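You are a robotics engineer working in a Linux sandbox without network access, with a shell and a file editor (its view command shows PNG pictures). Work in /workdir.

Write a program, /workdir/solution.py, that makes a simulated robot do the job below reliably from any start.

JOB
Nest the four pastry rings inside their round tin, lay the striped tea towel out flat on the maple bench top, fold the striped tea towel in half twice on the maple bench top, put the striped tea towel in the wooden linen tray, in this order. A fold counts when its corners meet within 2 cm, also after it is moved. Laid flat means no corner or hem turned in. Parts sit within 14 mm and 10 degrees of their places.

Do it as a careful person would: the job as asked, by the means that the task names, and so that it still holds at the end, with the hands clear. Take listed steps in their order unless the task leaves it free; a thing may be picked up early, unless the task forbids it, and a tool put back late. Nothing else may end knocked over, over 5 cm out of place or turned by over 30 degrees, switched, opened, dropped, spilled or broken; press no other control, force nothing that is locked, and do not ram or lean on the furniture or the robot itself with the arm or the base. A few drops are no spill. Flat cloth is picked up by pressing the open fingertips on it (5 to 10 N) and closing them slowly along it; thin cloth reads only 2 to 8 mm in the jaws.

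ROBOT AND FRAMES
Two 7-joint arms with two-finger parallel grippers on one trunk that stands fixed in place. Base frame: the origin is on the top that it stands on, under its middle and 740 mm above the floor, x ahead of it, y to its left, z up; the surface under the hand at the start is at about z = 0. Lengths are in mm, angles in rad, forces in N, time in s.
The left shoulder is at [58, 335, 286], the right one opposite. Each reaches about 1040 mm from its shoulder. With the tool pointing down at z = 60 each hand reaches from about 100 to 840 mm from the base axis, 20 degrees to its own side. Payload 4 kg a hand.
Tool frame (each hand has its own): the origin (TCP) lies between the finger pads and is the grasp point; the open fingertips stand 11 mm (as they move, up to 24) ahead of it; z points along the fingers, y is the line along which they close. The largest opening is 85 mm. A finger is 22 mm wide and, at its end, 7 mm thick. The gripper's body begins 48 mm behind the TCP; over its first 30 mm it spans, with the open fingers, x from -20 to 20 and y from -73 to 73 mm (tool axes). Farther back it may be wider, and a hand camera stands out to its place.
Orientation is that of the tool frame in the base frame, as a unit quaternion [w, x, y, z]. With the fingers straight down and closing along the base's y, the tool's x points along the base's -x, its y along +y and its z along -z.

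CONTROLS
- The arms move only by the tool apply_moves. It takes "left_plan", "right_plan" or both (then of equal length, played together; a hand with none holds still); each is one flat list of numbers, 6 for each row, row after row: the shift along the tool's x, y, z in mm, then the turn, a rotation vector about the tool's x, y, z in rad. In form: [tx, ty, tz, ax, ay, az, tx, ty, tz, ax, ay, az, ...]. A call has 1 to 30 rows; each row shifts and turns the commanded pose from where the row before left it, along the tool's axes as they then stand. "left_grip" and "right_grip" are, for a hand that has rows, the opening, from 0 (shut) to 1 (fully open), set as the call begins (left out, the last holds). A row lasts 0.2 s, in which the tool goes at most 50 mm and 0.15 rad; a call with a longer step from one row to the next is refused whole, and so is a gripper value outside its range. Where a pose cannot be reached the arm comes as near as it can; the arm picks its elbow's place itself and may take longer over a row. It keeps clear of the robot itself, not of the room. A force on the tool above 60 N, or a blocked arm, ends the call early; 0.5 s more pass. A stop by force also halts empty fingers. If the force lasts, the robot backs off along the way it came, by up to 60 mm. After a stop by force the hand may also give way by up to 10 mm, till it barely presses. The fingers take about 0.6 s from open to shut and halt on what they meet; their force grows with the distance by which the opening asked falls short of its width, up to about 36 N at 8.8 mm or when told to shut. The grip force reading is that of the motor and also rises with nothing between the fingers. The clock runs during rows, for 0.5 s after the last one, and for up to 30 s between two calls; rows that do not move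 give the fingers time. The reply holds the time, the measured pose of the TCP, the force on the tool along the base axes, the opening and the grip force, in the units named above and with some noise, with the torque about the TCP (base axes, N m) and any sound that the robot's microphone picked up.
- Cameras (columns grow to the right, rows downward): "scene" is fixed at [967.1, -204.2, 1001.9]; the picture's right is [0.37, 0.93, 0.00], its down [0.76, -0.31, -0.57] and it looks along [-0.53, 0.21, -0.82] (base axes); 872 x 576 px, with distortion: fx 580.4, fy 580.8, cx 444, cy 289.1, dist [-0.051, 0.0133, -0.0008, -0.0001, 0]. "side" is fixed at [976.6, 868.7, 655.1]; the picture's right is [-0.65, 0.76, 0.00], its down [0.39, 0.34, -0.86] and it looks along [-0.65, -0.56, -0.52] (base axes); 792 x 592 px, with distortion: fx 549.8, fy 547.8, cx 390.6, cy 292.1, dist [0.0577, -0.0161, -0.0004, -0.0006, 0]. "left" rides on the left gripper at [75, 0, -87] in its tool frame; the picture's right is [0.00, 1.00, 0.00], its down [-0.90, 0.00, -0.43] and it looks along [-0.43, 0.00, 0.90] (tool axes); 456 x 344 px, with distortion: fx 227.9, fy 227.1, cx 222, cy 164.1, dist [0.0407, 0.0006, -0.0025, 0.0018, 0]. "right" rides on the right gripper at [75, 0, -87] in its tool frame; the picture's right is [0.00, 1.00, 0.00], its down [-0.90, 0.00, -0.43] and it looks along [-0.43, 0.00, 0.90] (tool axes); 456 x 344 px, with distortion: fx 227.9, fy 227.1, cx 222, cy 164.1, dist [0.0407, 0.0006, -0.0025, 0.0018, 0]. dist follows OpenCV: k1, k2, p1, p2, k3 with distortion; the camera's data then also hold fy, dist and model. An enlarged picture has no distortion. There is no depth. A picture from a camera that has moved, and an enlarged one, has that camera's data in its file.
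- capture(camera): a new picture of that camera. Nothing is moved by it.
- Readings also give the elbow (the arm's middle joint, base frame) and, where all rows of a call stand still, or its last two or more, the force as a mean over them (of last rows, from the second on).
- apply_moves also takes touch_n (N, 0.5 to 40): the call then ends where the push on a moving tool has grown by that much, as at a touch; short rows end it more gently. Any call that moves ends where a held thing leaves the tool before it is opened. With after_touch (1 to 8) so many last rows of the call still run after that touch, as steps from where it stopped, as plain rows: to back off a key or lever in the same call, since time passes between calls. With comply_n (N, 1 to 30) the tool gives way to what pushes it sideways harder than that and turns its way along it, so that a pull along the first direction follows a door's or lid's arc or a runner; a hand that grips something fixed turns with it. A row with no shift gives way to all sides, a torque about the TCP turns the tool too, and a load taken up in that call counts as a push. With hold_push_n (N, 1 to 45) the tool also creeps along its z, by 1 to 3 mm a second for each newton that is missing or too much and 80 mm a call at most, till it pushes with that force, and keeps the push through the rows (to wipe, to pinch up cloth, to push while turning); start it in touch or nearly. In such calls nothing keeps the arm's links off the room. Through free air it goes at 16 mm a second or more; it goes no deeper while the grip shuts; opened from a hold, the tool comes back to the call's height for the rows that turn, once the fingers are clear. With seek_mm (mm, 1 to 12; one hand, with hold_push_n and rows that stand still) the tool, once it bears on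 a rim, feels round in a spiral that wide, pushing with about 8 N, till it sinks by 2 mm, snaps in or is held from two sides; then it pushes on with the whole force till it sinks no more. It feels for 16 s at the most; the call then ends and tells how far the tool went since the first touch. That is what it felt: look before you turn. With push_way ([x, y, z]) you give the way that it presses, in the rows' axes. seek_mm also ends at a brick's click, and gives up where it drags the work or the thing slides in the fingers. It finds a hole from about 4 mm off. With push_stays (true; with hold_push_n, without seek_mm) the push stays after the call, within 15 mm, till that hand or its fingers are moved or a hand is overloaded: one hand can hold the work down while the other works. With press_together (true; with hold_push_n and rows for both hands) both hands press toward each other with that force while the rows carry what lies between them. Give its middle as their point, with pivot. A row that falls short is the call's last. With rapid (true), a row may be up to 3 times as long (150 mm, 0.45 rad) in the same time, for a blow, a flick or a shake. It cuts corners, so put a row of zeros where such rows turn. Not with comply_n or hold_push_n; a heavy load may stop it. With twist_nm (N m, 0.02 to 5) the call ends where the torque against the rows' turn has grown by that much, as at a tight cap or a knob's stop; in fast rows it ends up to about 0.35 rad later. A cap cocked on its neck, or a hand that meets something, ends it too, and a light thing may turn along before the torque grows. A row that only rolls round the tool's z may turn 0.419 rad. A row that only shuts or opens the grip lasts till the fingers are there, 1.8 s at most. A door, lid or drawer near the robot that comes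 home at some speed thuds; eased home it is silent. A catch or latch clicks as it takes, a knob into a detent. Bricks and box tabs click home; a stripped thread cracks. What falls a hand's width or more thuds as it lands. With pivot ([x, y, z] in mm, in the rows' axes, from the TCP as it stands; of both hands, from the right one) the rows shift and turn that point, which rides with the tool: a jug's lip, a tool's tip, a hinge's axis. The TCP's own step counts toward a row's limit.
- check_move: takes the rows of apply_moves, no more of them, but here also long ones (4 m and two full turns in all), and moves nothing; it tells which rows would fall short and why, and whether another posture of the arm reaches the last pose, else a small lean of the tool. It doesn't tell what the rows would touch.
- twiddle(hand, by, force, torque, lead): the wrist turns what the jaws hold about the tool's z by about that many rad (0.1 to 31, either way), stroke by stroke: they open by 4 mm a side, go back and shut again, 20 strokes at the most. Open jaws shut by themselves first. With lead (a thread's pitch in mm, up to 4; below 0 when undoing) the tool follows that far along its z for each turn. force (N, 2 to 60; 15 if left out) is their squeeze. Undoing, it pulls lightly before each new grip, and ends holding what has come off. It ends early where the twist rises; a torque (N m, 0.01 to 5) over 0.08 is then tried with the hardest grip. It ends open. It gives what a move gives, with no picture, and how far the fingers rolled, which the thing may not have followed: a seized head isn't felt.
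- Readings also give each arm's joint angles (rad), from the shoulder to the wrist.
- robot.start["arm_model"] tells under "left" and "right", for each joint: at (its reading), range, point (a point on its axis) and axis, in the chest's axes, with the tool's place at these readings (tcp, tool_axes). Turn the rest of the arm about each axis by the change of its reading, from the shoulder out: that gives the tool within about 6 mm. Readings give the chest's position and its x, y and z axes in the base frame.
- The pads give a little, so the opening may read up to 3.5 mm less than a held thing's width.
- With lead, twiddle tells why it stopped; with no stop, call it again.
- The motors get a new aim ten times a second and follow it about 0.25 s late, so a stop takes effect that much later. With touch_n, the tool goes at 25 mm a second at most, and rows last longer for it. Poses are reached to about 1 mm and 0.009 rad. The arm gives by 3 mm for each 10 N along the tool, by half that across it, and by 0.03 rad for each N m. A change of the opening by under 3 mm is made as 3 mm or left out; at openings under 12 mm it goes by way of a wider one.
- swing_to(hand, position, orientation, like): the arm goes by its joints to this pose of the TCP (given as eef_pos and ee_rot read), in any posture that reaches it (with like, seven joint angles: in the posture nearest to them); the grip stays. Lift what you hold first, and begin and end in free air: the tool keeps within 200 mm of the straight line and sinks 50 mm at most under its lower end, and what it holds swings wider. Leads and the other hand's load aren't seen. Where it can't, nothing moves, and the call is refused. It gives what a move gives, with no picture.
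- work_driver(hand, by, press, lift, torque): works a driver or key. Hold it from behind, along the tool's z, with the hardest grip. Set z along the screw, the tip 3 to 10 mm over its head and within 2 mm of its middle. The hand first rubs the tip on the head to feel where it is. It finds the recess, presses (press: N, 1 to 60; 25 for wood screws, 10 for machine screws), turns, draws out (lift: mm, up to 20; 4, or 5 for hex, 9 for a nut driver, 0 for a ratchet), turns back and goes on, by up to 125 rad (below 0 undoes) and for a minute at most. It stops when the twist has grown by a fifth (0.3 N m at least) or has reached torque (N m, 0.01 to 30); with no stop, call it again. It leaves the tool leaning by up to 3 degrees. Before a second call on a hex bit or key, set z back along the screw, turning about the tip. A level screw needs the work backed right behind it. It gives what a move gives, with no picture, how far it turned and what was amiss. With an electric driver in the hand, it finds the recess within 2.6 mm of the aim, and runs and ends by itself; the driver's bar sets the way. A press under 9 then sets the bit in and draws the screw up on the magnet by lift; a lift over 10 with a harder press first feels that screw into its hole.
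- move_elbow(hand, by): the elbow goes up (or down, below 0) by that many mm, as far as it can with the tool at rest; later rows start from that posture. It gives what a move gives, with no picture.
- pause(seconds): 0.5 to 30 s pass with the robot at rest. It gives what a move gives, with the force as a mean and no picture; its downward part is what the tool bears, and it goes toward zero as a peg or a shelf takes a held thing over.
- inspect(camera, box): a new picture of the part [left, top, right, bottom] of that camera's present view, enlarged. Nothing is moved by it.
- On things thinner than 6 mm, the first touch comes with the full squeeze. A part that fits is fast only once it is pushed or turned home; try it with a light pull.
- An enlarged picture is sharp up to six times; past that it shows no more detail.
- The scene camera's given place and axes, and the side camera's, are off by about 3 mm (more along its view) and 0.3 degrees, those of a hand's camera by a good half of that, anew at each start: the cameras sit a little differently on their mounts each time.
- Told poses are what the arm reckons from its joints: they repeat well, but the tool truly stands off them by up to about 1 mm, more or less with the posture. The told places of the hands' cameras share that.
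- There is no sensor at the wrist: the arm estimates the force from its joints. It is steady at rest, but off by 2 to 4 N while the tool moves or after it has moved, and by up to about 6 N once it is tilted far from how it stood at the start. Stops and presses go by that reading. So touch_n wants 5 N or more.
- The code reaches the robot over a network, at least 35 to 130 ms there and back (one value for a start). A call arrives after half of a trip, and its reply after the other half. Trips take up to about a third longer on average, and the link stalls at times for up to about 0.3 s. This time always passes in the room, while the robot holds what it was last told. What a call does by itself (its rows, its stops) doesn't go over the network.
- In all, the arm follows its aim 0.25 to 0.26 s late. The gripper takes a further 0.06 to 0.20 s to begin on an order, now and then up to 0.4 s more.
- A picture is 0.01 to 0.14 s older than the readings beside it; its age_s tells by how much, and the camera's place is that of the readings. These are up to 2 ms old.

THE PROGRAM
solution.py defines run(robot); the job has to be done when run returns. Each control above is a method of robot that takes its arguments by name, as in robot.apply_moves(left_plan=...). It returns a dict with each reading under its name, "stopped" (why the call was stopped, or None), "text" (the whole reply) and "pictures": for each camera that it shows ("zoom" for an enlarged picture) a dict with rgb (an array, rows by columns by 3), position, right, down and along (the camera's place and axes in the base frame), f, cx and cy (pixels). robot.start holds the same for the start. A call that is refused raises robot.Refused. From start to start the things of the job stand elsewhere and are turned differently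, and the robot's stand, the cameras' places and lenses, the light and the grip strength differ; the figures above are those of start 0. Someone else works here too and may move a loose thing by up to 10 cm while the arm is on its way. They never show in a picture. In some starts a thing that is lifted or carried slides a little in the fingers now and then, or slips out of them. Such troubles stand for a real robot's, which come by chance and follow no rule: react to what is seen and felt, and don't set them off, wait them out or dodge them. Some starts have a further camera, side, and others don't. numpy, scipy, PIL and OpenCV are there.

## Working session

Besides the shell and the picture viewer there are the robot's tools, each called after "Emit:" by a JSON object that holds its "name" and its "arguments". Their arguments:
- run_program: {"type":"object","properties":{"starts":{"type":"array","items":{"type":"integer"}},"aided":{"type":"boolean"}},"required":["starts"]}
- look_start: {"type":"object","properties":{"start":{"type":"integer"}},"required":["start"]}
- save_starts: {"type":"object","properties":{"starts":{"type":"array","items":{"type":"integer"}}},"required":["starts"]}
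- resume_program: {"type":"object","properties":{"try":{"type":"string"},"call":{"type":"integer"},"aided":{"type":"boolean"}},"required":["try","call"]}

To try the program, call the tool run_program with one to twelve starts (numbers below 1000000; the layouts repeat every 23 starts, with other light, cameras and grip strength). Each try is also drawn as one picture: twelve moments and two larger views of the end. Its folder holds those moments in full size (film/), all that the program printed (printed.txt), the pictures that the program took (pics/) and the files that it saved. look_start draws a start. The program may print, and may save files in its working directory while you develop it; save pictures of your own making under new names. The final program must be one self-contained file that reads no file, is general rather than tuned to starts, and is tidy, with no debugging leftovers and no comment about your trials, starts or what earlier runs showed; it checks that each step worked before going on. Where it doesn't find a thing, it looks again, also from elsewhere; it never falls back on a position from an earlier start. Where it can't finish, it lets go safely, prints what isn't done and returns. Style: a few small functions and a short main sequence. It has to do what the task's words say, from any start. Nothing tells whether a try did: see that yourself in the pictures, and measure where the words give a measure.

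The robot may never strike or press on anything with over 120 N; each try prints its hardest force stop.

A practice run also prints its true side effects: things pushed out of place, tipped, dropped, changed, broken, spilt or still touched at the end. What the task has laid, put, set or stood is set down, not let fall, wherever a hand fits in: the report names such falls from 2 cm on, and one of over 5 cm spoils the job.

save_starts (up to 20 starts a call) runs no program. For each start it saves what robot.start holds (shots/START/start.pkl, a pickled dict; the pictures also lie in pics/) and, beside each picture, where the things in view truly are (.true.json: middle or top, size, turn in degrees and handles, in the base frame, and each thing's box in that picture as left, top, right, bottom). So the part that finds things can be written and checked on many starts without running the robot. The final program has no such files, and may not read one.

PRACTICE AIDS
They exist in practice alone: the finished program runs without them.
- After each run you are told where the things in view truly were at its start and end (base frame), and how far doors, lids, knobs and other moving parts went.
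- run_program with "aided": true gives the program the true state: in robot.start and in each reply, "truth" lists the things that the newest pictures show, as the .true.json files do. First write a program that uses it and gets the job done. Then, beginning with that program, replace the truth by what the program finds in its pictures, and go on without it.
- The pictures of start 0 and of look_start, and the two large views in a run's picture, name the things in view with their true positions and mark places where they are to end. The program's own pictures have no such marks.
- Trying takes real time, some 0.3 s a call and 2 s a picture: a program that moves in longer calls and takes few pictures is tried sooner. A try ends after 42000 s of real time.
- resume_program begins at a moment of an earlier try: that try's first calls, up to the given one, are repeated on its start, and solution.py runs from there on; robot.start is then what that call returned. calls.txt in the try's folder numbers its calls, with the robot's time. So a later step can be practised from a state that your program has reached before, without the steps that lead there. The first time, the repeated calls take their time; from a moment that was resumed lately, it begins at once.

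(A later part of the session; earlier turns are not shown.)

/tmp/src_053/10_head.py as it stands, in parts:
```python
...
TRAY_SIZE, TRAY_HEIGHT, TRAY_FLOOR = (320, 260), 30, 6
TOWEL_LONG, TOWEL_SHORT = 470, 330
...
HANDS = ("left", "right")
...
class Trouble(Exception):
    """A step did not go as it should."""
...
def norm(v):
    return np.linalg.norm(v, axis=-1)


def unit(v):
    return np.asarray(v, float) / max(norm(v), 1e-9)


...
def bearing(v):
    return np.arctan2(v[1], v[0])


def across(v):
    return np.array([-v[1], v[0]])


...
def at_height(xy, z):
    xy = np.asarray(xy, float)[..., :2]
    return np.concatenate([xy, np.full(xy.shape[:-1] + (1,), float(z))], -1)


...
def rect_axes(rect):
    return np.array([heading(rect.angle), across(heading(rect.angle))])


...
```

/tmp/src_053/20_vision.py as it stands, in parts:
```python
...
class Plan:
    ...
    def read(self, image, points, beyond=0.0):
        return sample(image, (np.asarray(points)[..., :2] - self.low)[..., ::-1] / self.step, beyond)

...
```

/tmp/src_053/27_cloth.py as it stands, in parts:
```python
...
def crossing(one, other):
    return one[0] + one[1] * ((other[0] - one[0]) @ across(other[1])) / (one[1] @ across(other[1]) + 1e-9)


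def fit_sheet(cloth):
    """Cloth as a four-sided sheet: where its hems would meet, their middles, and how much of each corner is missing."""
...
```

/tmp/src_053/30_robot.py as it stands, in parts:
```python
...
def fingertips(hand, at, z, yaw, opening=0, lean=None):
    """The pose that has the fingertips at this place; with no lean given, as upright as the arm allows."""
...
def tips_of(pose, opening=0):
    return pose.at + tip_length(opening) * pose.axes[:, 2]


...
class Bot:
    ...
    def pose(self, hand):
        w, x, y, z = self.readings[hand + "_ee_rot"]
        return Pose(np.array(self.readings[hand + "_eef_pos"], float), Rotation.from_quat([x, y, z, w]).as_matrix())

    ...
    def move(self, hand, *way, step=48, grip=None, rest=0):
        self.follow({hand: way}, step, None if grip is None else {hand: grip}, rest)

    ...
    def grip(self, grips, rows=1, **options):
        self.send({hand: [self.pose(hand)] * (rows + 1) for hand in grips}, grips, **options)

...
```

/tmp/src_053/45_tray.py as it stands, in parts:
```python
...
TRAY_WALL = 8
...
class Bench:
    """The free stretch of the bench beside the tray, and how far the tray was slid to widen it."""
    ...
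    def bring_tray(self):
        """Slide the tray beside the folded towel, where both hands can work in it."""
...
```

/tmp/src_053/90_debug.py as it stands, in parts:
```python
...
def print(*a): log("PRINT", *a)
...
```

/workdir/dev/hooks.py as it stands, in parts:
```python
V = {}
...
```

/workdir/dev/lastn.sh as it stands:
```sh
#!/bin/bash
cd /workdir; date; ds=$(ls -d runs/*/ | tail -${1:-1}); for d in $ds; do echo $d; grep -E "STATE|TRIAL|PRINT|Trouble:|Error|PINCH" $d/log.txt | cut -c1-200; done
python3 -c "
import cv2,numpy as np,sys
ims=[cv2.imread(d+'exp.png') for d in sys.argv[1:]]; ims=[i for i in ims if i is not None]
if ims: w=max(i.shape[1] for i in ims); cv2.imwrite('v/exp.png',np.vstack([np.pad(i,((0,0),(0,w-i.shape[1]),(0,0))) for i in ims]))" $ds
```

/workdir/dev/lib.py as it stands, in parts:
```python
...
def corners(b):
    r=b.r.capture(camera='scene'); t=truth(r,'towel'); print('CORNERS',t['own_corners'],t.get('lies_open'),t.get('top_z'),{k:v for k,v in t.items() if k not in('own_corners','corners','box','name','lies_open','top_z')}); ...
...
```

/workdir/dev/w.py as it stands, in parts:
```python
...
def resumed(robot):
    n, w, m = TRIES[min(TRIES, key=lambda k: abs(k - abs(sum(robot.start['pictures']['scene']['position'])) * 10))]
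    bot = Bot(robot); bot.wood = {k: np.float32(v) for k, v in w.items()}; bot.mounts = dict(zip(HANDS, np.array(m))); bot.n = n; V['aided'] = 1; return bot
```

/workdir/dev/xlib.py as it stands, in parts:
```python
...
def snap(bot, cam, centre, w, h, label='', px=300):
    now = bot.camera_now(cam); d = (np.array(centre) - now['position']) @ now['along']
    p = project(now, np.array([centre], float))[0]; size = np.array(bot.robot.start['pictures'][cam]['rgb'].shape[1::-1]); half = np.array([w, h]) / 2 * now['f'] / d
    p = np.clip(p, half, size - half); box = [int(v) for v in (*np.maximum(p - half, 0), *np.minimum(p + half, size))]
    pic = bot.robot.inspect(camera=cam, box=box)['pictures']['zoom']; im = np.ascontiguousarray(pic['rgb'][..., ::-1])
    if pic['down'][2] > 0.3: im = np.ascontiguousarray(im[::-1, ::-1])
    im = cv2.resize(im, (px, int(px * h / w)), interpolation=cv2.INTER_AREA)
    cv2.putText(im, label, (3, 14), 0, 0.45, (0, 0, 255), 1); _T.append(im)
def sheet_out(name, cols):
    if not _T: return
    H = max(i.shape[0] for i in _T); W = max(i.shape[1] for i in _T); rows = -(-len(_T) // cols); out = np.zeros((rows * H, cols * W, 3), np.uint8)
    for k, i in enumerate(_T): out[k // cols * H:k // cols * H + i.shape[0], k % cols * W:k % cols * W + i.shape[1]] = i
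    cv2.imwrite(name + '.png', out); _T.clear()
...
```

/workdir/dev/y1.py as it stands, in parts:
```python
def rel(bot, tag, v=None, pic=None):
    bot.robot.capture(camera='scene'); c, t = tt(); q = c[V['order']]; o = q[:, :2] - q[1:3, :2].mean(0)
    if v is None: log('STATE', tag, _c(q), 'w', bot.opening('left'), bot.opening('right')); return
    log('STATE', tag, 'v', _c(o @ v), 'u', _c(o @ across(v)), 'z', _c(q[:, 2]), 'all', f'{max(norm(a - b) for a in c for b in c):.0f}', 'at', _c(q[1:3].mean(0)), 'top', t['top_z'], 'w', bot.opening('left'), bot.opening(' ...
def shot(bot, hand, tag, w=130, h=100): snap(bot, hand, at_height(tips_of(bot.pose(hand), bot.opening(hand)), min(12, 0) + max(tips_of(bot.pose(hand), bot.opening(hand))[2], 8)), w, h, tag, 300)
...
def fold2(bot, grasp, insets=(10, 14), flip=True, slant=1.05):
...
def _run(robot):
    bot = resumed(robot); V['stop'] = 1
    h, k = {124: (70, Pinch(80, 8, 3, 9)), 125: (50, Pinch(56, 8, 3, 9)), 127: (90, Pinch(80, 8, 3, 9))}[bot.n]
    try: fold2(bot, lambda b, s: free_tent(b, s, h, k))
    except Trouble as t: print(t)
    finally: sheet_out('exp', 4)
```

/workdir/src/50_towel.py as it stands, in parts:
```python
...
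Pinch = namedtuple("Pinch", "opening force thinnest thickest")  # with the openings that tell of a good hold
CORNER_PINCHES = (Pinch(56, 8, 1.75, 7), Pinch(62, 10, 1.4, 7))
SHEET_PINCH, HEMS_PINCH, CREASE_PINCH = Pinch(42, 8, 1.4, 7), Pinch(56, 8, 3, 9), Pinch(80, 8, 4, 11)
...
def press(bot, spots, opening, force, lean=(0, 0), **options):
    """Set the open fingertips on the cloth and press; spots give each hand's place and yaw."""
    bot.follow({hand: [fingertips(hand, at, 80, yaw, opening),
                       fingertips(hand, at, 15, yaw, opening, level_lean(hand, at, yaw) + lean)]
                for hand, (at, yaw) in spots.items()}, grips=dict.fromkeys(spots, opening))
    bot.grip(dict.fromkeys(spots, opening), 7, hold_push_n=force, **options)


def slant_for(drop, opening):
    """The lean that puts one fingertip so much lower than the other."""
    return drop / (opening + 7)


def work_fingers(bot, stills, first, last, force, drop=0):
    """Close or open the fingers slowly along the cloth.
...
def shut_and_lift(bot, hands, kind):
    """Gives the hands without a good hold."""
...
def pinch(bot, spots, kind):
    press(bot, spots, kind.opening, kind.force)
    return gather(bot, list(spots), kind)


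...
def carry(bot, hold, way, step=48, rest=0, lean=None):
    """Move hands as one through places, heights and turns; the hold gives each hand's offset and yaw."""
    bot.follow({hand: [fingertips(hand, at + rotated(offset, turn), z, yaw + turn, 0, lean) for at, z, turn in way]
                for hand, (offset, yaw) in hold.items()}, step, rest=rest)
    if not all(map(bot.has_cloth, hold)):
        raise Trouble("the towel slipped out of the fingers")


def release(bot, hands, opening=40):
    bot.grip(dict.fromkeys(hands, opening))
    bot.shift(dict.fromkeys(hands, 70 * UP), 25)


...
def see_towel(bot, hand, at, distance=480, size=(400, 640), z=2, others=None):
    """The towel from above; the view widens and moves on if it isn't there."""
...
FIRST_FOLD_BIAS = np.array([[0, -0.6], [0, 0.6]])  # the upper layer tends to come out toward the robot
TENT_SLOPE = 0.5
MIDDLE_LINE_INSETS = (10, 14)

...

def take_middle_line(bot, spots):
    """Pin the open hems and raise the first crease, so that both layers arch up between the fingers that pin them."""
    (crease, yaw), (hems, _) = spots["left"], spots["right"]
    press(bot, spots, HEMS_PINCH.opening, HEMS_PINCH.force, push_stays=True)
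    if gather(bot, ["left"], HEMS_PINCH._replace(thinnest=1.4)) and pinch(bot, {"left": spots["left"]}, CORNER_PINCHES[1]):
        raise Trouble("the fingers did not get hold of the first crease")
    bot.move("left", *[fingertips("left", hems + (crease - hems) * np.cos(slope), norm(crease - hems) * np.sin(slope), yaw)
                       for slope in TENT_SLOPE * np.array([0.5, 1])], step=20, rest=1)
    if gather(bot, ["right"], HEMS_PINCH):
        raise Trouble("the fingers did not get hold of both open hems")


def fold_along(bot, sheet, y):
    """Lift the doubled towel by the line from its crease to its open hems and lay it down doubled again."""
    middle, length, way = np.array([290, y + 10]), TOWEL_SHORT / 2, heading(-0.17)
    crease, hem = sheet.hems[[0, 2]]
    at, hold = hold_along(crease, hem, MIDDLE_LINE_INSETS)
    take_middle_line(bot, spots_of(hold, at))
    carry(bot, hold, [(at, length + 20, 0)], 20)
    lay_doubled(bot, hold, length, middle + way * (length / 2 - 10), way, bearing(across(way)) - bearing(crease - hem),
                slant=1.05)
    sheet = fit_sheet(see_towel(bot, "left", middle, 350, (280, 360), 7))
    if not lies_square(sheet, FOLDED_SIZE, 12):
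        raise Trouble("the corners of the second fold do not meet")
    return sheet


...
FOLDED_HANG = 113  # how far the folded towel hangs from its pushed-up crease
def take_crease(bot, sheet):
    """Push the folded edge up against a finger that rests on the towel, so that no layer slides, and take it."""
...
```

```bash
cd /workdir; dev/lastn.sh 2
```

```text
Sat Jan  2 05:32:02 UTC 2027
runs/061_start127/
[4|174] STATE doubled [[559,-6,5],[565,-4,1],[228,-5,1],[228,-5,1]] w 84.70 23.60
[14|188] PINCH l3.4/28 
[20|196] STATE 47 M[0.39, -0.13, -0.16] F[0.3, 0.0, 8.2] [[554,17,5],[560,19,1],[236,18,1],[236,18,1]] w 3.40 47.10
[23|198] STATE 37 M[0.39, -0.26, -0.1] F[-0.5, -0.1, 9.8] [[550,16,5],[556,18,1],[241,16,1],[241,16,1]] w 3.40 37.60
[26|199] STATE 28 M[0.27, -0.28, -0.17] F[0.1, 0.2, 9.9] [[546,14,5],[552,16,1],[246,14,1],[246,14,1]] w 3.40 28.10
[29|201] STATE 18 M[0.26, -0.19, -0.19] F[-0.6, -0.1, 8.9] [[540,11,5],[546,12,1],[249,12,1],[249,12,1]] w 3.40 18.60
[32|202] STATE 9 M[0.13, -0.13, -0.13] F[-0.7, -0.1, 7.4] [[534,7,5],[544,10,1],[250,12,1],[250,12,1]] w 3.40 6.80
[35|208] STATE shut [[534,7,5],[544,10,1],[250,12,1],[250,12,1]] w 3.40 6.80
[37|210] PINCH r4.2/42 
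[39|210] STATE gathered [[524,2,5],[532,4,1],[249,12,1],[249,12,1]] w 3.40 4.20
[41|214] STATE hang v [19,5,-5,-5] u [-8,-2,2,2] z [54,30,32,32] all 35 at [389,-5,31] top 205.00 w 3.40 4.20
runs/062_start124/
[4|175] STATE doubled [[559,-10,3],[562,-5,1],[225,-1,1],[224,-10,4]] w 85.10 24.40
[14|192] PINCH l3.3/39 
[20|200] STATE 47 M[0.27, 0.13, -0.08] F[4.9, -1.8, 14.1] [[551,15,4],[554,19,1],[235,23,1],[233,14,4]] w 3.30 46.50
[23|202] STATE 37 M[0.07, 0.19, -0.12] F[4.5, 0.5, 13.4] [[542,11,4],[545,15,1],[234,24,1],[232,15,4]] w 3.30 37.00
[26|203] STATE 28 M[0.35, 0.1, -0.12] F[3.8, -1.3, 10.9] [[533,7,4],[537,11,1],[234,24,1],[232,15,4]] w 3.30 27.10
[29|205] STATE 18 M[0.35, 0.19, -0.17] F[4.9, -1.2, 11.2] [[525,3,4],[530,7,1],[234,24,1],[232,15,4]] w 3.30 18.20
[32|206] STATE 9 M[0.04, 0.16, -0.1] F[4.9, 0.1, 9.7] [[522,1,4],[527,5,1],[232,25,1],[229,17,4]] w 3.30 8.90
[35|207] STATE shut [[520,0,4],[525,4,1],[230,26,1],[228,18,4]] w 3.30 5.00
[37|209] PINCH r5.0/29 
[39|209] STATE gathered [[516,-2,4],[521,2,1],[227,31,1],[225,23,4]] w 3.30 5.00
[41|212] STATE hang v [23,10,-10,-23] u [-3,-1,1,-3] z [40,31,32,33] all 47 at [396,-3,32] top 201.00 w 3.30 5.00
```

View /workdir/v/exp.png

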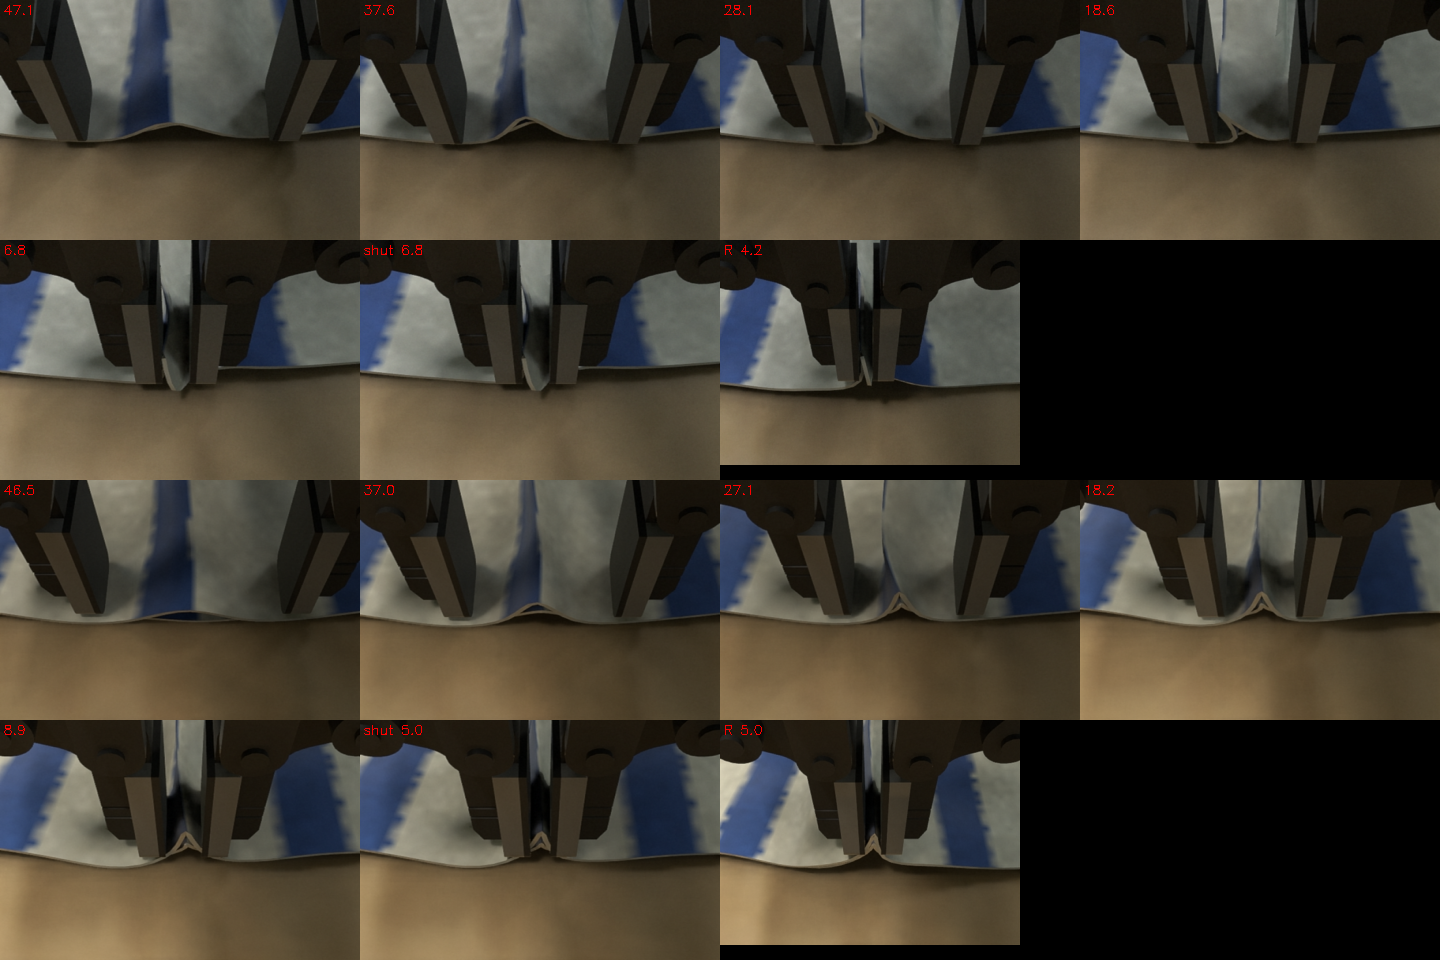

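```bash
cd /workdir; python3 - <<'E'
p='src/50_towel.py'; s=open(p).read()
a=s.index('def take_middle_line'); b=s.index('def fold_along')
s=s[:a]+'''def take_middle_line(bot, spots):
    """Pin the open hems and raise the first crease, so that both layers arch up between the fingers that pin them."""
    (crease, yaw), (hems, _) = spots["left"], spots["right"]
    if all(pinch(bot, {"left": spots["left"]}, kind) for kind in (SHEET_PINCH, CORNER_PINCHES[0])):
        raise Trouble("the fingers did not get hold of the first crease")
    opening, force, still = HEMS_PINCH.opening, HEMS_PINCH.force, HEMS_STILL * across(unit(crease - hems))
    press(bot, {"right": spots["right"]}, opening, force, slant_for(HEMS_DROP, opening) * still, push_stays=True)
    bot.move("left", *[fingertips("left", hems + (crease - hems) * np.cos(slope), norm(crease - hems) * np.sin(slope), yaw)
                       for slope in (TENT_SLOPE / 2, TENT_SLOPE)], step=20)
    work_fingers(bot, {"right": still}, opening, 9, force)
    if shut_and_lift(bot, ["right"], HEMS_PINCH):
        raise Trouble("the fingers did not get hold of both open hems")


'''+s[b:]
s=s.replace('TENT_SLOPE = 0.5\nMIDDLE_LINE_INSETS = (10, 14)','TENT_SLOPE, HEMS_STILL, HEMS_DROP = 0.35, 1, 0.8\nMIDDLE_LINE_INSETS = (10, 11)').replace('Pinch(56, 8, 3, 9)','Pinch(44, 10, 3.2, 6.5)')
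open(p,'w').write(s)
E
cat > dev/y2.py <<'E'

def t_step(bot):
    tray = Bench(bot).bring_tray(); sheet = fit_sheet(see_towel(bot, "left", V['at'], 350, (280, 360), 7))
    inward = across(unit(sheet.corners[0] - sheet.corners[3])); rel(bot, 'before', inward)
    at, hold, inward = take_crease(bot, sheet); rel(bot, 'pinched', inward); shot(bot, 'right', 'pinched', 130, 100)
    way = -rect_axes(tray)[1]; v = -way
    turn, rim = bearing(way) - bearing(-inward), tray.at - way * (TRAY_SIZE[1] - TRAY_WALL) / 2
    bend, start = crossing((at, inward), (rim, way)), rim - 55 * way
    carry(bot, hold, [((1 - t) ** 2 * at + 2 * t * (1 - t) * bend + t ** 2 * start, 20, turn * t) for t in np.linspace(0.2, 1, 5)], 20); rel(bot, 'turned', v)
    carry(bot, hold, [(rim + ahead * way, z, turn) for ahead, z in ((-25, 46), (25, 46), (60, 34))], 20); rel(bot, 'rim', v)
    carry(bot, hold, [(rim + 110 * way, 24, turn), (tray.at + (FOLDED_HANG - 9 - TOWEL_SHORT / 4) * way, TRAY_FLOOR + 9, turn)], 20); rel(bot, 'laid', v); shot(bot, 'right', 'laid', 130, 100)
    bot.grip(dict.fromkeys(HANDS, 40)); rel(bot, 'opened', v); shot(bot, 'right', 'opened', 130, 100)
    release(bot, hold); rel(bot, 'released', v); snap(bot, 'right', at_height(tips_of(bot.pose('right')), 10), 200, 150, 'released', 300)
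def _run(robot):
    global HEMS_STILL, HEMS_PINCH
    bot = resumed(robot)
    HEMS_STILL, HEMS_PINCH = {127: (1, Pinch(44, 10, 3.2, 6.5)), 124: (0, Pinch(42, 10, 3.2, 6.5))}[bot.n]
    def grasp(b, s): take_middle_line(b, s); shot(b, 'right', f"R {b.opening('right')}")
    try: fold2(bot, grasp, (10, 11), flip=False); t_step(bot)
    except Trouble as t: print(t)
    finally: sheet_out('exp', 5)
E
./mk.sh dev/xlib.py dev/hooks.py dev/w.py dev/y1.py dev/y2.py
```

```text
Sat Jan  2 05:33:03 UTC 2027
```

Emit:
{"name": "resume_program", "arguments": {"try": "054_start127", "call": 105, "aided": true}}

```text
start 127: the program ran to its end; ended at 209 s after 27 calls; force stops 0; side effects: striped towel is still touched; picture: runs/063_start127/film.png
truly, at the start (base frame, mm): shallow round tin middle [507.0, 499.0, 17.0], turned 167.0 degrees; red pastry ring middle [395.0, 593.0, 24.0], turned -105.0 degrees; yellow pastry ring middle [402.0, 321.0, 14.0], turned 134.0 degrees; green pastry ring middle [335.0, 591.0, 24.0], turned -87.0 degrees; blue pastry ring middle [368.0, 463.0, 24.0], turned -122.0 degrees; striped tea towel middle [374.0, 87.0, 19.0], its own corners [[369.0, 123.0, 1.0], [308.0, -17.0, 1.0], [396.0, 31.0, 22.0], [478.0, 233.0, 2.0]], 20% lying open; maple bench top top [182.0, 130.0, 0.0], turned 90.0 degrees; wooden linen tray top [331.0, -299.0, 6.0], turned 89.0 degrees; wooden linen tray middle [331.0, -299.0, 15.0], turned 89.0 degrees
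truly, at the end (base frame, mm): shallow round tin middle [507.0, 499.0, 17.0], turned 167.0 degrees; red pastry ring middle [395.0, 593.0, 24.0], turned -105.0 degrees; yellow pastry ring middle [400.0, 319.0, 14.0], turned 136.0 degrees; green pastry ring middle [335.0, 591.0, 24.0], turned -87.0 degrees; blue pastry ring middle [368.0, 463.0, 24.0], turned -122.0 degrees; striped tea towel middle [386.0, 111.0, 15.0], its own corners [[530.0, 5.0, 1.0], [524.0, 4.0, 4.0], [232.0, 19.0, 1.0], [235.0, 22.0, 1.0]], 40% lying open; maple bench top top [182.0, 130.0, 0.0], turned 90.0 degrees; wooden linen tray top [331.0, -299.0, 6.0], turned 89.0 degrees; wooden linen tray middle [331.0, -299.0, 15.0], turned 89.0 degrees; long drying board middle [402.0, 500.0, 5.0], turned 90.0 degrees; cream bakery box right front ear middle [315.0, -32.0, -308.0], turned to -0.0 degrees (shut 90.0, open 0.0); cream bakery box right side middle [315.0, 68.0, -308.0], turned to 0.0 degrees (shut 90.0, open 0.0); cream bakery box front wall middle [212.0, -30.0, -308.0], turned to -0.0 degrees (shut 90.0, open 0.0); cream bakery box wall top middle [212.0, -55.0, -308.0], turned to -0.0 degrees (shut 90.0, open 0.0); cream bakery box right back ear middle [315.0, 166.0, -308.0], turned to 0.0 degrees (shut 90.0, open 0.0); cream bakery box middle [212.0, 68.0, -308.0], turned 0.0 degrees
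truly, parts that move: cream bakery box right back ear turns from 90 (shut) to 0 (open) degrees: 0 at the start, 0 to 0 on the way, 0 at the end; cream bakery box right lid wing turns from 90 (shut) to 0 (open) degrees: 0 at the start, 0 to 0 on the way, 0 at the end; cream bakery box right side turns from 90 (shut) to 0 (open) degrees: 0 at the start, 0 to 0 on the way, 0 at the end; cream bakery box lid turns from 90 (shut) to 0 (open) degrees: 0 at the start, 0 to 0 on the way, 0 at the end; cream bakery box back wall turns from 90 (shut) to 0 (open) degrees: -0 at the start, -0 to -0 on the way, -0 at the end; cream bakery box lid flap turns from 90 (shut) to 0 (open) degrees: 0 at the start, 0 to 0 on the way, 0 at the end; cream bakery box right front ear turns from 90 (shut) to 0 (open) degrees: -0 at the start, -0 to -0 on the way, -0 at the end; cream bakery box front wall turns from 90 (shut) to 0 (open) degrees: -0 at the start, -0 to -0 on the way, -0 at the end
```

Emit:
{"name": "resume_program", "arguments": {"try": "054_start124", "call": 112, "aided": true}}

```text
start 124: the program ran to its end; ended at 275 s after 80 calls; force stops 0; side effects: linen tray was pushed out of place; picture: runs/064_start124/film.png
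truly, at the start (base frame, mm): shallow round tin middle [503.0, 492.0, 17.0], turned 26.0 degrees; red pastry ring middle [524.0, 357.0, 24.0], turned -87.0 degrees; yellow pastry ring middle [398.0, 257.0, 14.0], turned -42.0 degrees; green pastry ring middle [308.0, 472.0, 24.0], turned -19.0 degrees; blue pastry ring middle [450.0, 366.0, 24.0], turned 142.0 degrees; striped tea towel middle [406.0, 64.0, 21.0], its own corners [[397.0, 95.0, 1.0], [304.0, -20.0, 1.0], [418.0, -6.0, 26.0], [551.0, 177.0, 2.0]], 21% lying open; maple bench top top [182.0, 30.0, 0.0], turned 90.0 degrees; wooden linen tray top [328.0, -384.0, 6.0], turned 76.0 degrees; long drying board middle [398.0, 395.0, 5.0], turned 100.0 degrees
truly, at the end (base frame, mm): shallow round tin middle [503.0, 492.0, 17.0], turned 26.0 degrees; red pastry ring middle [524.0, 357.0, 24.0], turned -87.0 degrees; yellow pastry ring middle [392.0, 264.0, 14.0], turned -48.0 degrees; green pastry ring middle [308.0, 472.0, 24.0], turned -19.0 degrees; blue pastry ring middle [450.0, 366.0, 24.0], turned 142.0 degrees; striped tea towel middle [397.0, -198.0, 11.0], its own corners [[309.0, -93.0, 9.0], [310.0, -95.0, 7.0], [298.0, -108.0, 14.0], [313.0, -94.0, 11.0]], 24% lying open; maple bench top top [182.0, 30.0, 0.0], turned 90.0 degrees; wooden linen tray top [396.0, -207.0, 6.0], turned 76.0 degrees; wooden linen tray middle [396.0, -207.0, 15.0], turned 76.0 degrees; cream bakery box right front ear middle [315.0, -132.0, -308.0], turned to -0.0 degrees (shut 90.0, open 0.0); cream bakery box inner wall middle [212.0, -179.0, -308.0], turned to 0.0 degrees (shut 90.0, open 0.0); cream bakery box wall top middle [212.0, -155.0, -308.0], turned to -0.0 degrees (shut 90.0, open 0.0); cream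 bakery box front wall middle [212.0, -130.0, -308.0], turned to -0.0 degrees (shut 90.0, open 0.0); lemon bar middle [270.0, -410.0, -287.0], turned -87.0 degrees
truly, parts that move: cream bakery box right lid wing turns from 90 (shut) to 0 (open) degrees: 0 at the start, 0 to 0 on the way, 0 at the end; cream bakery box right back ear turns from 90 (shut) to 0 (open) degrees: 0 at the start, 0 to 0 on the way, 0 at the end; cream bakery box lid flap turns from 90 (shut) to 0 (open) degrees: 0 at the start, 0 to 0 on the way, 0 at the end; cream bakery box lid turns from 90 (shut) to 0 (open) degrees: 0 at the start, 0 to 0 on the way, 0 at the end; cream bakery box back wall turns from 90 (shut) to 0 (open) degrees: -0 at the start, -0 to -0 on the way, -0 at the end; small pan clasp turns from 0 (shut) to 90 (open) degrees: 90 at the start, 90 to 90 on the way, 90 at the end; cream bakery box right side turns from 90 (shut) to 0 (open) degrees: 0 at the start, 0 to 0 on the way, 0 at the end; cream bakery box right front ear turns from 90 (shut) to 0 (open) degrees: -0 at the start, -0 to -0 on the way, -0 at the end
```

```bash
cd /workdir; dev/lastn.sh 2; tail -16 runs/063*/log.txt | cut -c1-140
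```

```text
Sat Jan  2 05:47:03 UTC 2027
runs/063_start127/
[4|174] STATE doubled [[559,-6,5],[565,-4,1],[228,-5,1],[228,-5,1]] w 84.70 23.60
[14|188] PINCH l3.4/26 
[24|209] PINCH r3.0/42 
[24|209] PRINT the fingers did not get hold of both open hems
runs/064_start124/
[4|175] STATE doubled [[559,-10,3],[562,-5,1],[225,-1,1],[224,-10,4]] w 85.10 24.40
[14|188] PINCH l3.6/32 
[24|202] PINCH r3.6/42 
[27|206] STATE hang v [20,7,-7,-23] u [-4,-3,3,-9] z [43,36,36,38] all 44 at [401,-3,36] top 204.00 w 3.60 3.60
[32|216] STATE FOLDED v [-15,-1,1,-4] u [3,2,-2,8] z [1,3,4,8] all 17 at [196,16,4] top 16.00 w 24.40 23.80
[45|238] STATE before v [-15,-1,1,-4] u [3,2,-2,8] z [1,3,4,8] all 17 at [196,16,4] top 16.00 w 85.10 84.80
[61|262] PINCH l12.9/38 r8.2/32 jamjam
[62|262] STATE pinched v [-16,-1,1,-15] u [3,2,-2,7] z [1,3,4,8] all 20 at [192,14,4] top 54.00 w 12.90 8.20
[65|267] STATE turned v [-14,0,0,-16] u [4,2,-2,7] z [1,3,4,8] all 20 at [352,95,4] top 55.00 w 5.60 7.60
[67|269] STATE rim v [-5,0,0,-6] u [0,2,-2,8] z [6,8,10,32] all 27 at [320,-32,9] top 71.00 w 5.60 7.60
[69|270] STATE laid v [-2,0,0,-17] u [0,2,-2,8] z [7,9,11,15] all 21 at [311,-95,10] top 52.00 w 5.60 7.90
[72|273] STATE opened v [-2,0,0,-17] u [1,2,-2,9] z [7,9,11,14] all 21 at [311,-94,10] top 54.00 w 40.90 39.90
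[76|275] STATE released v [-2,0,0,-17] u [1,2,-2,9] z [7,9,11,14] all 21 at [311,-94,10] top 30.00 w 40.90 39.90
[13|188]    mv l[394,214,28] F[1,0,-1] w3.4/26.2 j[0.4,0.6,0.1] 1
[14|188]    mv l[394,214,46] F[0,1,-1] w3.4/26.0 j[0.4,0.6,0.1] 1
[14|188] PINCH l3.4/26 
[15|192]    mv r[395,-2,36] F[1,0,1] w44.5/0.0 j[1.0,0.8,0.4] 15
[16|194]    mv r[396,-2,24] F[-1,-1,10] w44.8/1.5 j[1.0,0.8,0.4] 7
[17|195]    mv l[396,201,99] F[0,-1,0] w3.4/26.4 j[0.5,0.4,0.2] 3
[18|197]    mv r[395,-1,25] F[2,0,8] w35.3/1.7 j[1.0,0.8,0.4] 1
[19|198]    mv r[392,-1,26] F[3,1,11] w30.0/1.7 j[1.0,0.8,0.4] 1
[20|199]    mv r[388,0,26] F[3,1,10] w22.4/1.7 j[1.0,0.8,0.4] 1
[21|201]    mv r[385,0,27] F[3,1,11] w15.6/1.4 j[1.0,0.8,0.4] 1
[22|202]    mv r[381,0,27] F[2,2,11] w5.3/5.5 j[1.0,0.8,0.4] 1
[23|208]    mv r[381,0,27] F[2,2,11] w5.3/5.6 j[1.0,0.8,0.4] 1
[24|209]    mv r[378,-2,38] F[0,2,0] w3.0/42.2 j[1.0,0.7,0.4] 1
[24|209] PINCH r3.0/42 
[24|209] PRINT the fingers did not get hold of both open hems
[24|209] real 181.50[ WARN:0@0.009] global loadsave.cpp:275 findDecoder imread_('runs/063_start127/exp.png'): can't open/read file: check file path/integrity
```

View /workdir/v/exp.png

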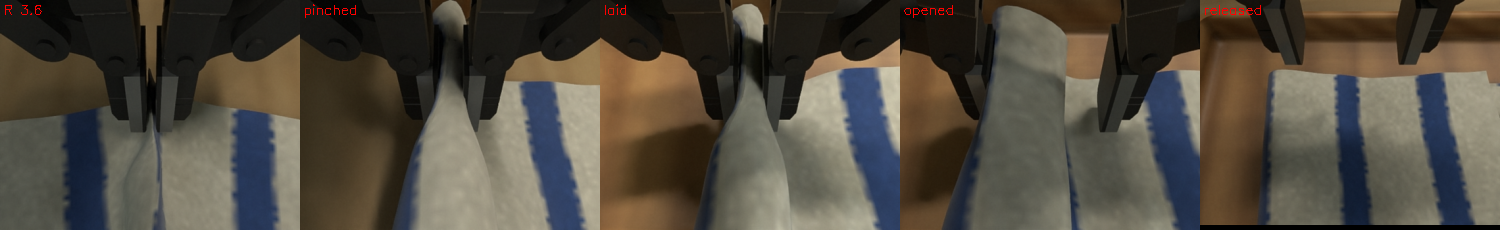

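```bash
cd /workdir; for r in 050 051 052 053; do ls -d runs/${r}_*; grep -h STATE runs/${r}_*/log.txt | cut -c1-150; done; sed -n '/before v/,/pinched v/p' runs/064*/log.txt | cut -c1-170
```

```text
runs/050_start112
[5|361] STATE before v [-13,3,-3,-5] u [0,-3,3,9] z [1,2,3,9] all 16 at [208,-10,2] top 18.00
[18|379] STATE pinched 6.4 7.6 v [-13,3,-3,-18] u [2,-4,4,13] z [1,3,2,11] all 29 at [199,-5,2] top 58.00
[21|384] STATE turned v [-13,4,-4,-19] u [2,-3,3,12] z [1,3,2,12] all 29 at [338,103,2] top 59.00
[24|386] STATE (25, 46) v [-15,3,-3,-16] u [1,-3,3,12] z [1,1,2,11] all 26 at [324,18,2] top 86.00
[27|388] STATE (60, 34) v [-14,2,-2,-8] u [0,-2,2,12] z [4,1,4,24] all 29 at [316,-25,2] top 73.00
[30|389] STATE (85, 29) v [-13,2,-2,-22] u [1,-2,2,14] z [35,38,37,43] all 29 at [316,-40,38] top 67.00
[33|390] STATE (110, 24) v [-3,1,-1,-11] u [0,-3,3,12] z [8,32,32,23] all 25 at [311,-67,32] top 64.00
[36|391] STATE laid v [-13,2,-2,-19] u [1,-3,3,13] z [7,9,9,16] all 27 at [308,-90,9] top 54.00
[40|394] STATE released v [-13,2,-2,-19] u [2,-3,3,14] z [7,9,9,16] all 27 at [311,-87,9] top 34.00
[46|404] STATE END v [-13,2,-2,-19] u [2,-3,3,14] z [7,9,9,16] all 27 at [311,-87,9] top 34.00
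runs/051_start112
[3|358] STATE before v [-13,3,-3,-5] u [0,-3,3,9] z [1,2,3,9] all 16 top 18.00 w 84.80 0.10 still -193 z 318.6 F [-2,0,0]
[6|365] STATE pressed v [-19,-3,-9,-13] u [1,-2,5,10] z [1,3,3,10] all 17 top 19.00 w 81.60 5.40 still -98 z 1.5 F [-4,0,12]
[9|367] STATE 71 v [-28,-12,-18,-22] u [1,-2,4,10] z [1,3,3,10] all 17 top 26.00 w 73.60 8.40 still -104 z 1.1 F [3,-1,13]
[12|368] STATE 61 v [-34,-19,-25,-28] u [0,-3,3,9] z [1,3,3,10] all 16 top 33.00 w 63.60 9.50 still -108 z 0.3 F [8,-2,18]
[15|370] STATE 52 v [-37,-21,-27,-30] u [0,-4,3,9] z [1,3,3,9] all 16 top 38.00 w 54.00 9.20 still -109 z 0.3 F [10,-4,17]
[18|371] STATE 42 v [-38,-21,-28,-32] u [1,-3,4,9] z [1,3,3,9] all 17 top 41.00 w 44.80 8.70 still -110 z 0.1 F [10,-2,21]
[21|372] STATE 33 v [-36,-19,-26,-30] u [2,-2,4,11] z [1,3,3,9] all 18 top 38.00 w 35.60 6.90 still -107 z 0.0 F [9,-2,18]
[24|374] STATE 23 v [-33,-17,-24,-27] u [2,-2,5,10] z [1,3,3,10] all 17 top 40.00 w 26.40 13.10 still -104 z 0.6 F [3,0,19]
[27|376] STATE 14 v [-33,-16,-22,-26] u [3,-1,6,11] z [1,2,3,8] all 17 top 39.00 w 17.60 13.40 still -102 z 1.5 F [3,-2,18]
[30|377] STATE up5 v [-32,-15,-21,-24] u [3,0,6,12] z [1,2,2,8] all 18 top 39.00 w 16.80 9.80 still -102 z 2.3 F [2,1,9]
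[32|383] STATE shut v [-29,-10,-17,-20] u [4,-1,6,12] z [1,1,1,7] all 19 top 43.00 w 6.80 36.70 still -106 z 3.7 F [-1,-1,14]
[35|384] STATE up20 v [-28,-9,-14,-16] u [6,3,9,12] z [1,1,1,10] all 20 top 56.00 w 6.80 35.40 still -104 z 16.9 F [0,2,1]
runs/052_start112
[3|359] STATE before 64 2.5 v [-13,3,-3,-5] u [0,-3,3,9] z [1,2,3,9] all 16 at [208,-10] top 18.00 w 84.80 84.80 z 319.8 F [-1,-1,0]
[8|367] STATE 44 v [-11,3,-3,-7] u [-1,-3,3,9] z [1,3,3,10] all 17 at [209,-12] top 27.00 w 44.40 42.40 z 3.7 F [-2,0,10]
[13|371] STATE 14 v [-12,3,-3,-6] u [0,-3,3,8] z [1,3,3,10] all 16 at [210,-12] top 33.00 w 14.00 14.40 z 3.9 F [2,3,15]
[16|372] STATE shut v [-13,2,-2,-8] u [0,-3,3,8] z [1,3,3,9] all 16 at [205,-10] top 34.00 w 5.20 6.40 z 3.8 F [5,4,14]
[19|374] STATE up v [-12,4,-4,-18] u [1,-4,4,13] z [1,3,2,10] all 28 at [188,-3] top 47.00 w 4.80 3.60 z 11.7 F [0,1,1]
[24|379] STATE released v [-9,7,-7,-24] u [2,-4,4,12] z [1,4,3,12] all 36 at [218,-6] top 29.00 w 24.00 23.60 z 78.5 F [0,-1,0]
[29|383] STATE before 64 4 v [-9,7,-7,-24] u [1,-4,4,12] z [1,4,3,12] all 36 at [218,-6] top 29.00 w 85.20 23.60 z 307.2 F [-1,0,-1]
[34|392] STATE 44 v [-9,7,-7,-25] u [1,-4,4,12] z [1,4,2,12] all 36 at [219,-6] top 32.00 w 44.40 44.00 z 4.3 F [0,0,4]
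[39|396] STATE 14 v [-9,8,-8,-25] u [1,-3,3,11] z [1,4,3,12] all 36 at [220,-8] top 35.00 w 14.40 13.20 z 4.1 F [-1,0,8]
[42|397] STATE shut v [-9,7,-7,-25] u [3,-2,2,10] z [1,4,3,12] all 36 at [215,-6] top 39.00 w 7.20 6.40 z 4.8 F [0,3,6]
[45|398] STATE up v [-9,7,-7,-25] u [3,-2,2,11] z [1,4,4,12] all 35 at [212,-4] top 53.00 w 6.40 6.40 z 17.6 F [-2,0,-1]
[50|402] STATE released v [-9,7,-7,-23] u [3,-2,2,11] z [1,4,4,12] all 34 at [239,-4] top 24.00 w 23.60 24.40 z 80.0 F [0,-1,0]
[55|406] STATE before 50 2.5 v [-10,7,-7,-24] u [3,-2,2,10] z [1,4,4,12] all 34 at [239,-4] top 24.00 w 85.20 24.40 z 306.9 F [-2,0,-2]
[60|414] STATE 32 v [-9,8,-8,-24] u [3,-2,2,11] z [1,4,4,12] all 35 at [242,-5] top 24.00 w 31.60 31.60 z 3.7 F [0,-2,10]
[64|416] STATE 14 v [-9,8,-8,-25] u [3,-1,1,11] z [1,4,4,12] all 36 at [242,-4] top 27.00 w 14.40 12.80 z 4.1 F [2,2,13]
[67|418] STATE shut v [-9,8,-8,-25] u [3,-1,1,6] z [1,4,4,11] all 35 at [241,-6] top 40.00 w 3.20 4.40 z 4.3 F [3,2,15]
[70|419] STATE up v [-7,9,-9,-25] u [5,-1,1,6] z [1,4,4,11] all 35 at [234,1] top 38.00 w 2.80 4.40 z 12.0 F [-2,3,0]
[75|424] STATE released v [5,17,-17,-33] u [4,0,0,4] z [1,4,4,13] all 51 at [254,1] top 28.00 w 24.00 24.40 z 77.7 F [-2,-1,1]
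runs/053_start112
[3|359] STATE before 80 8 4 v [-13,3,-3,-5] u [0,-3,3,9] z [1,2,3,9] all 16 at [208,-10] top 18.00 w 84.80 84.80 z 319.8 F [-1,-1,0]
[6|365] STATE pressed v [-13,3,-3,-6] u [0,-3,3,9] z [1,3,3,11] all 17 at [208,-10] top 18.00 w 80.80 80.40 z 2.4 F [-2,-1,8]
[10|369] STATE 52 v [-13,3,-3,-6] u [0,-3,3,9] z [1,3,3,10] all 17 at [206,-12] top 31.00 w 52.80 52.00 z 2.5 F [4,1,12]
[16|374] STATE 14 v [-13,3,-3,-7] u [0,-3,3,8] z [1,3,3,10] all 17 at [202,-14] top 39.00 w 16.40 15.20 z 2.5 F [0,0,10]
[20|377] STATE shut v [-12,3,-3,-7] u [0,-3,3,8] z [1,3,3,10] all 17 at [199,-14] top 41.00 w 13.20 10.80 z 3.3 F [0,-1,12]
[23|379] STATE up v [-12,3,-3,-8] u [1,-3,3,8] z [1,3,3,10] all 17 at [200,-14] top 52.00 w 6.80 6.40 z 15.0 F [0,0,1]
[26|380] STATE dragged v [-12,3,-3,-8] u [2,-3,3,7] z [1,3,3,10] all 16 at [238,-18] top 48.00 w 6.80 6.40 z 10.7 F [-4,-1,7]
[29|384] STATE released v [-13,2,-2,-10] u [3,-2,2,7] z [1,3,3,11] all 17 at [238,-2] top 18.00 w 23.60 24.00 z 77.8 F [-1,0,0]
[34|388] STATE before 80 8 4 v [-13,2,-2,-10] u [3,-2,2,6] z [1,3,3,11] all 17 at [238,-2] top 18.00 w 85.20 24.00 z 306.2 F [-2,1,0]
[37|395] STATE pressed v [-13,2,-2,-11] u [3,-2,2,6] z [1,3,3,11] all 18 at [238,-2] top 19.00 w 81.20 81.20 z 2.2 F [-2,-3,8]
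[41|399] STATE 52 v [-12,2,-2,-10] u [3,-2,2,5] z [1,3,3,11] all 16 at [240,-4] top 34.00 w 52.80 51.20 z 2.1 F [4,-1,12]
[47|404] STATE 14 v [-13,3,-3,-10] u [2,-2,2,6] z [1,2,3,11] all 17 at [236,-8] top 39.00 w 16.40 14.80 z 2.6 F [3,1,10]
[51|406] STATE shut v [-13,2,-2,-13] u [2,-2,2,7] z [1,3,3,12] all 20 at [232,-8] top 40.00 w 14.40 8.40 z 2.8 F [2,1,9]
[54|407] STATE up v [-12,2,-2,-15] u [2,-2,2,7] z [1,3,3,12] all 21 at [230,-8] top 53.00 w 14.40 6.00 z 13.3 F [0,0,1]
[57|409] STATE dragged v [-9,1,-1,-18] u [1,-1,1,8] z [1,3,3,12] all 23 at [266,-10] top 48.00 w 12.40 5.20 z 11.2 F [-1,1,5]
[60|412] STATE released v [-7,2,-2,-18] u [3,-2,2,10] z [1,3,3,12] all 25 at [266,15] top 26.00 w 24.40 24.00 z 79.1 F [-1,0,0]
[45|238] STATE before v [-15,-1,1,-4] u [3,2,-2,8] z [1,3,4,8] all 17 at [196,16,4] top 16.00 w 85.10 84.80
[46|242]    mv l[364,200,27] F[1,1,0] w80.5/0.0 j[0.6,0.6,0.3] r[336,20,26] F[0,-3,0] w79.9/0.1 j[1.1,0.8,0.4] 14
[47|244]    mv l[364,199,14] F[0,0,9] w81.2/4.2 j[0.6,0.6,0.3] r[336,20,15] F[0,-2,7] w80.5/1.5 j[1.1,0.8,0.4] 7
[48|246]    mv l[362,200,17] F[5,-1,14] w71.3/7.2 j[0.6,0.6,0.3] r[334,21,18] F[3,-1,12] w71.6/4.7 j[1.1,0.8,0.4] 1
[49|247]    mv l[359,200,20] F[5,0,14] w62.7/5.8 j[0.6,0.6,0.3] r[331,22,21] F[5,-2,14] w60.4/5.6 j[1.1,0.8,0.4] 1
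[50|248]    mv l[356,201,22] F[5,0,15] w50.8/4.5 j[0.6,0.6,0.3] r[327,23,23] F[5,-2,12] w52.1/4.5 j[1.1,0.8,0.4] 1
[51|249]    mv l[351,201,24] F[7,0,13] w41.6/3.2 j[0.6,0.6,0.3] r[322,24,24] F[7,-2,12] w42.9/2.7 j[1.1,0.8,0.4] 1
[52|251]    mv l[346,202,25] F[5,-1,11] w32.0/1.7 j[0.6,0.6,0.3] r[317,24,25] F[4,-2,12] w33.3/0.8 j[1.1,0.8,0.4] 1
[53|252]    mv l[343,202,26] F[5,0,10] w23.1/3.9 j[0.6,0.6,0.3] r[313,25,26] F[3,-1,11] w23.8/2.0 j[1.1,0.8,0.3] 1
[54|253]    mv l[339,203,26] F[6,-2,9] w15.5/11.4 j[0.6,0.6,0.3] r[310,25,26] F[5,-1,9] w15.8/15.0 j[1.0,0.8,0.3] 1
[55|255]    mv l[334,203,26] F[5,-1,8] w12.9/39.4 j[0.6,0.6,0.3] r[306,27,27] F[3,0,10] w9.6/38.8 j[1.1,0.8,0.3] 1
[56|256]    mv l[334,203,26] F[5,-1,8] w12.9/39.5 j[0.6,0.6,0.3] r[306,27,27] F[3,0,10] w9.6/38.5 j[1.1,0.8,0.3] 1
[57|257]    mv l[332,204,26] F[2,0,6] w18.2/0.2 j[0.6,0.6,0.3] 1
[58|258]    mv l[332,204,26] F[3,1,5] w12.9/38.9 j[0.6,0.6,0.3] 1
[59|260]    mv l[330,205,26] F[2,0,0] w18.2/0.6 j[0.6,0.6,0.3] 1
[60|261]    mv l[331,205,26] F[2,0,0] w12.9/38.9 j[0.6,0.6,0.3] 1
[61|262]    mv l[331,204,44] F[2,0,0] w12.9/38.2 j[0.6,0.6,0.3] r[303,26,40] F[1,0,-2] w8.2/32.2 j[1.1,0.7,0.3] 1
[61|262] PINCH l12.9/38 r8.2/32 jamjam
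[62|262] STATE pinched v [-16,-1,1,-15] u [3,2,-2,7] z [1,3,4,8] all 20 at [192,14,4] top 54.00 w 12.90 8.20
```

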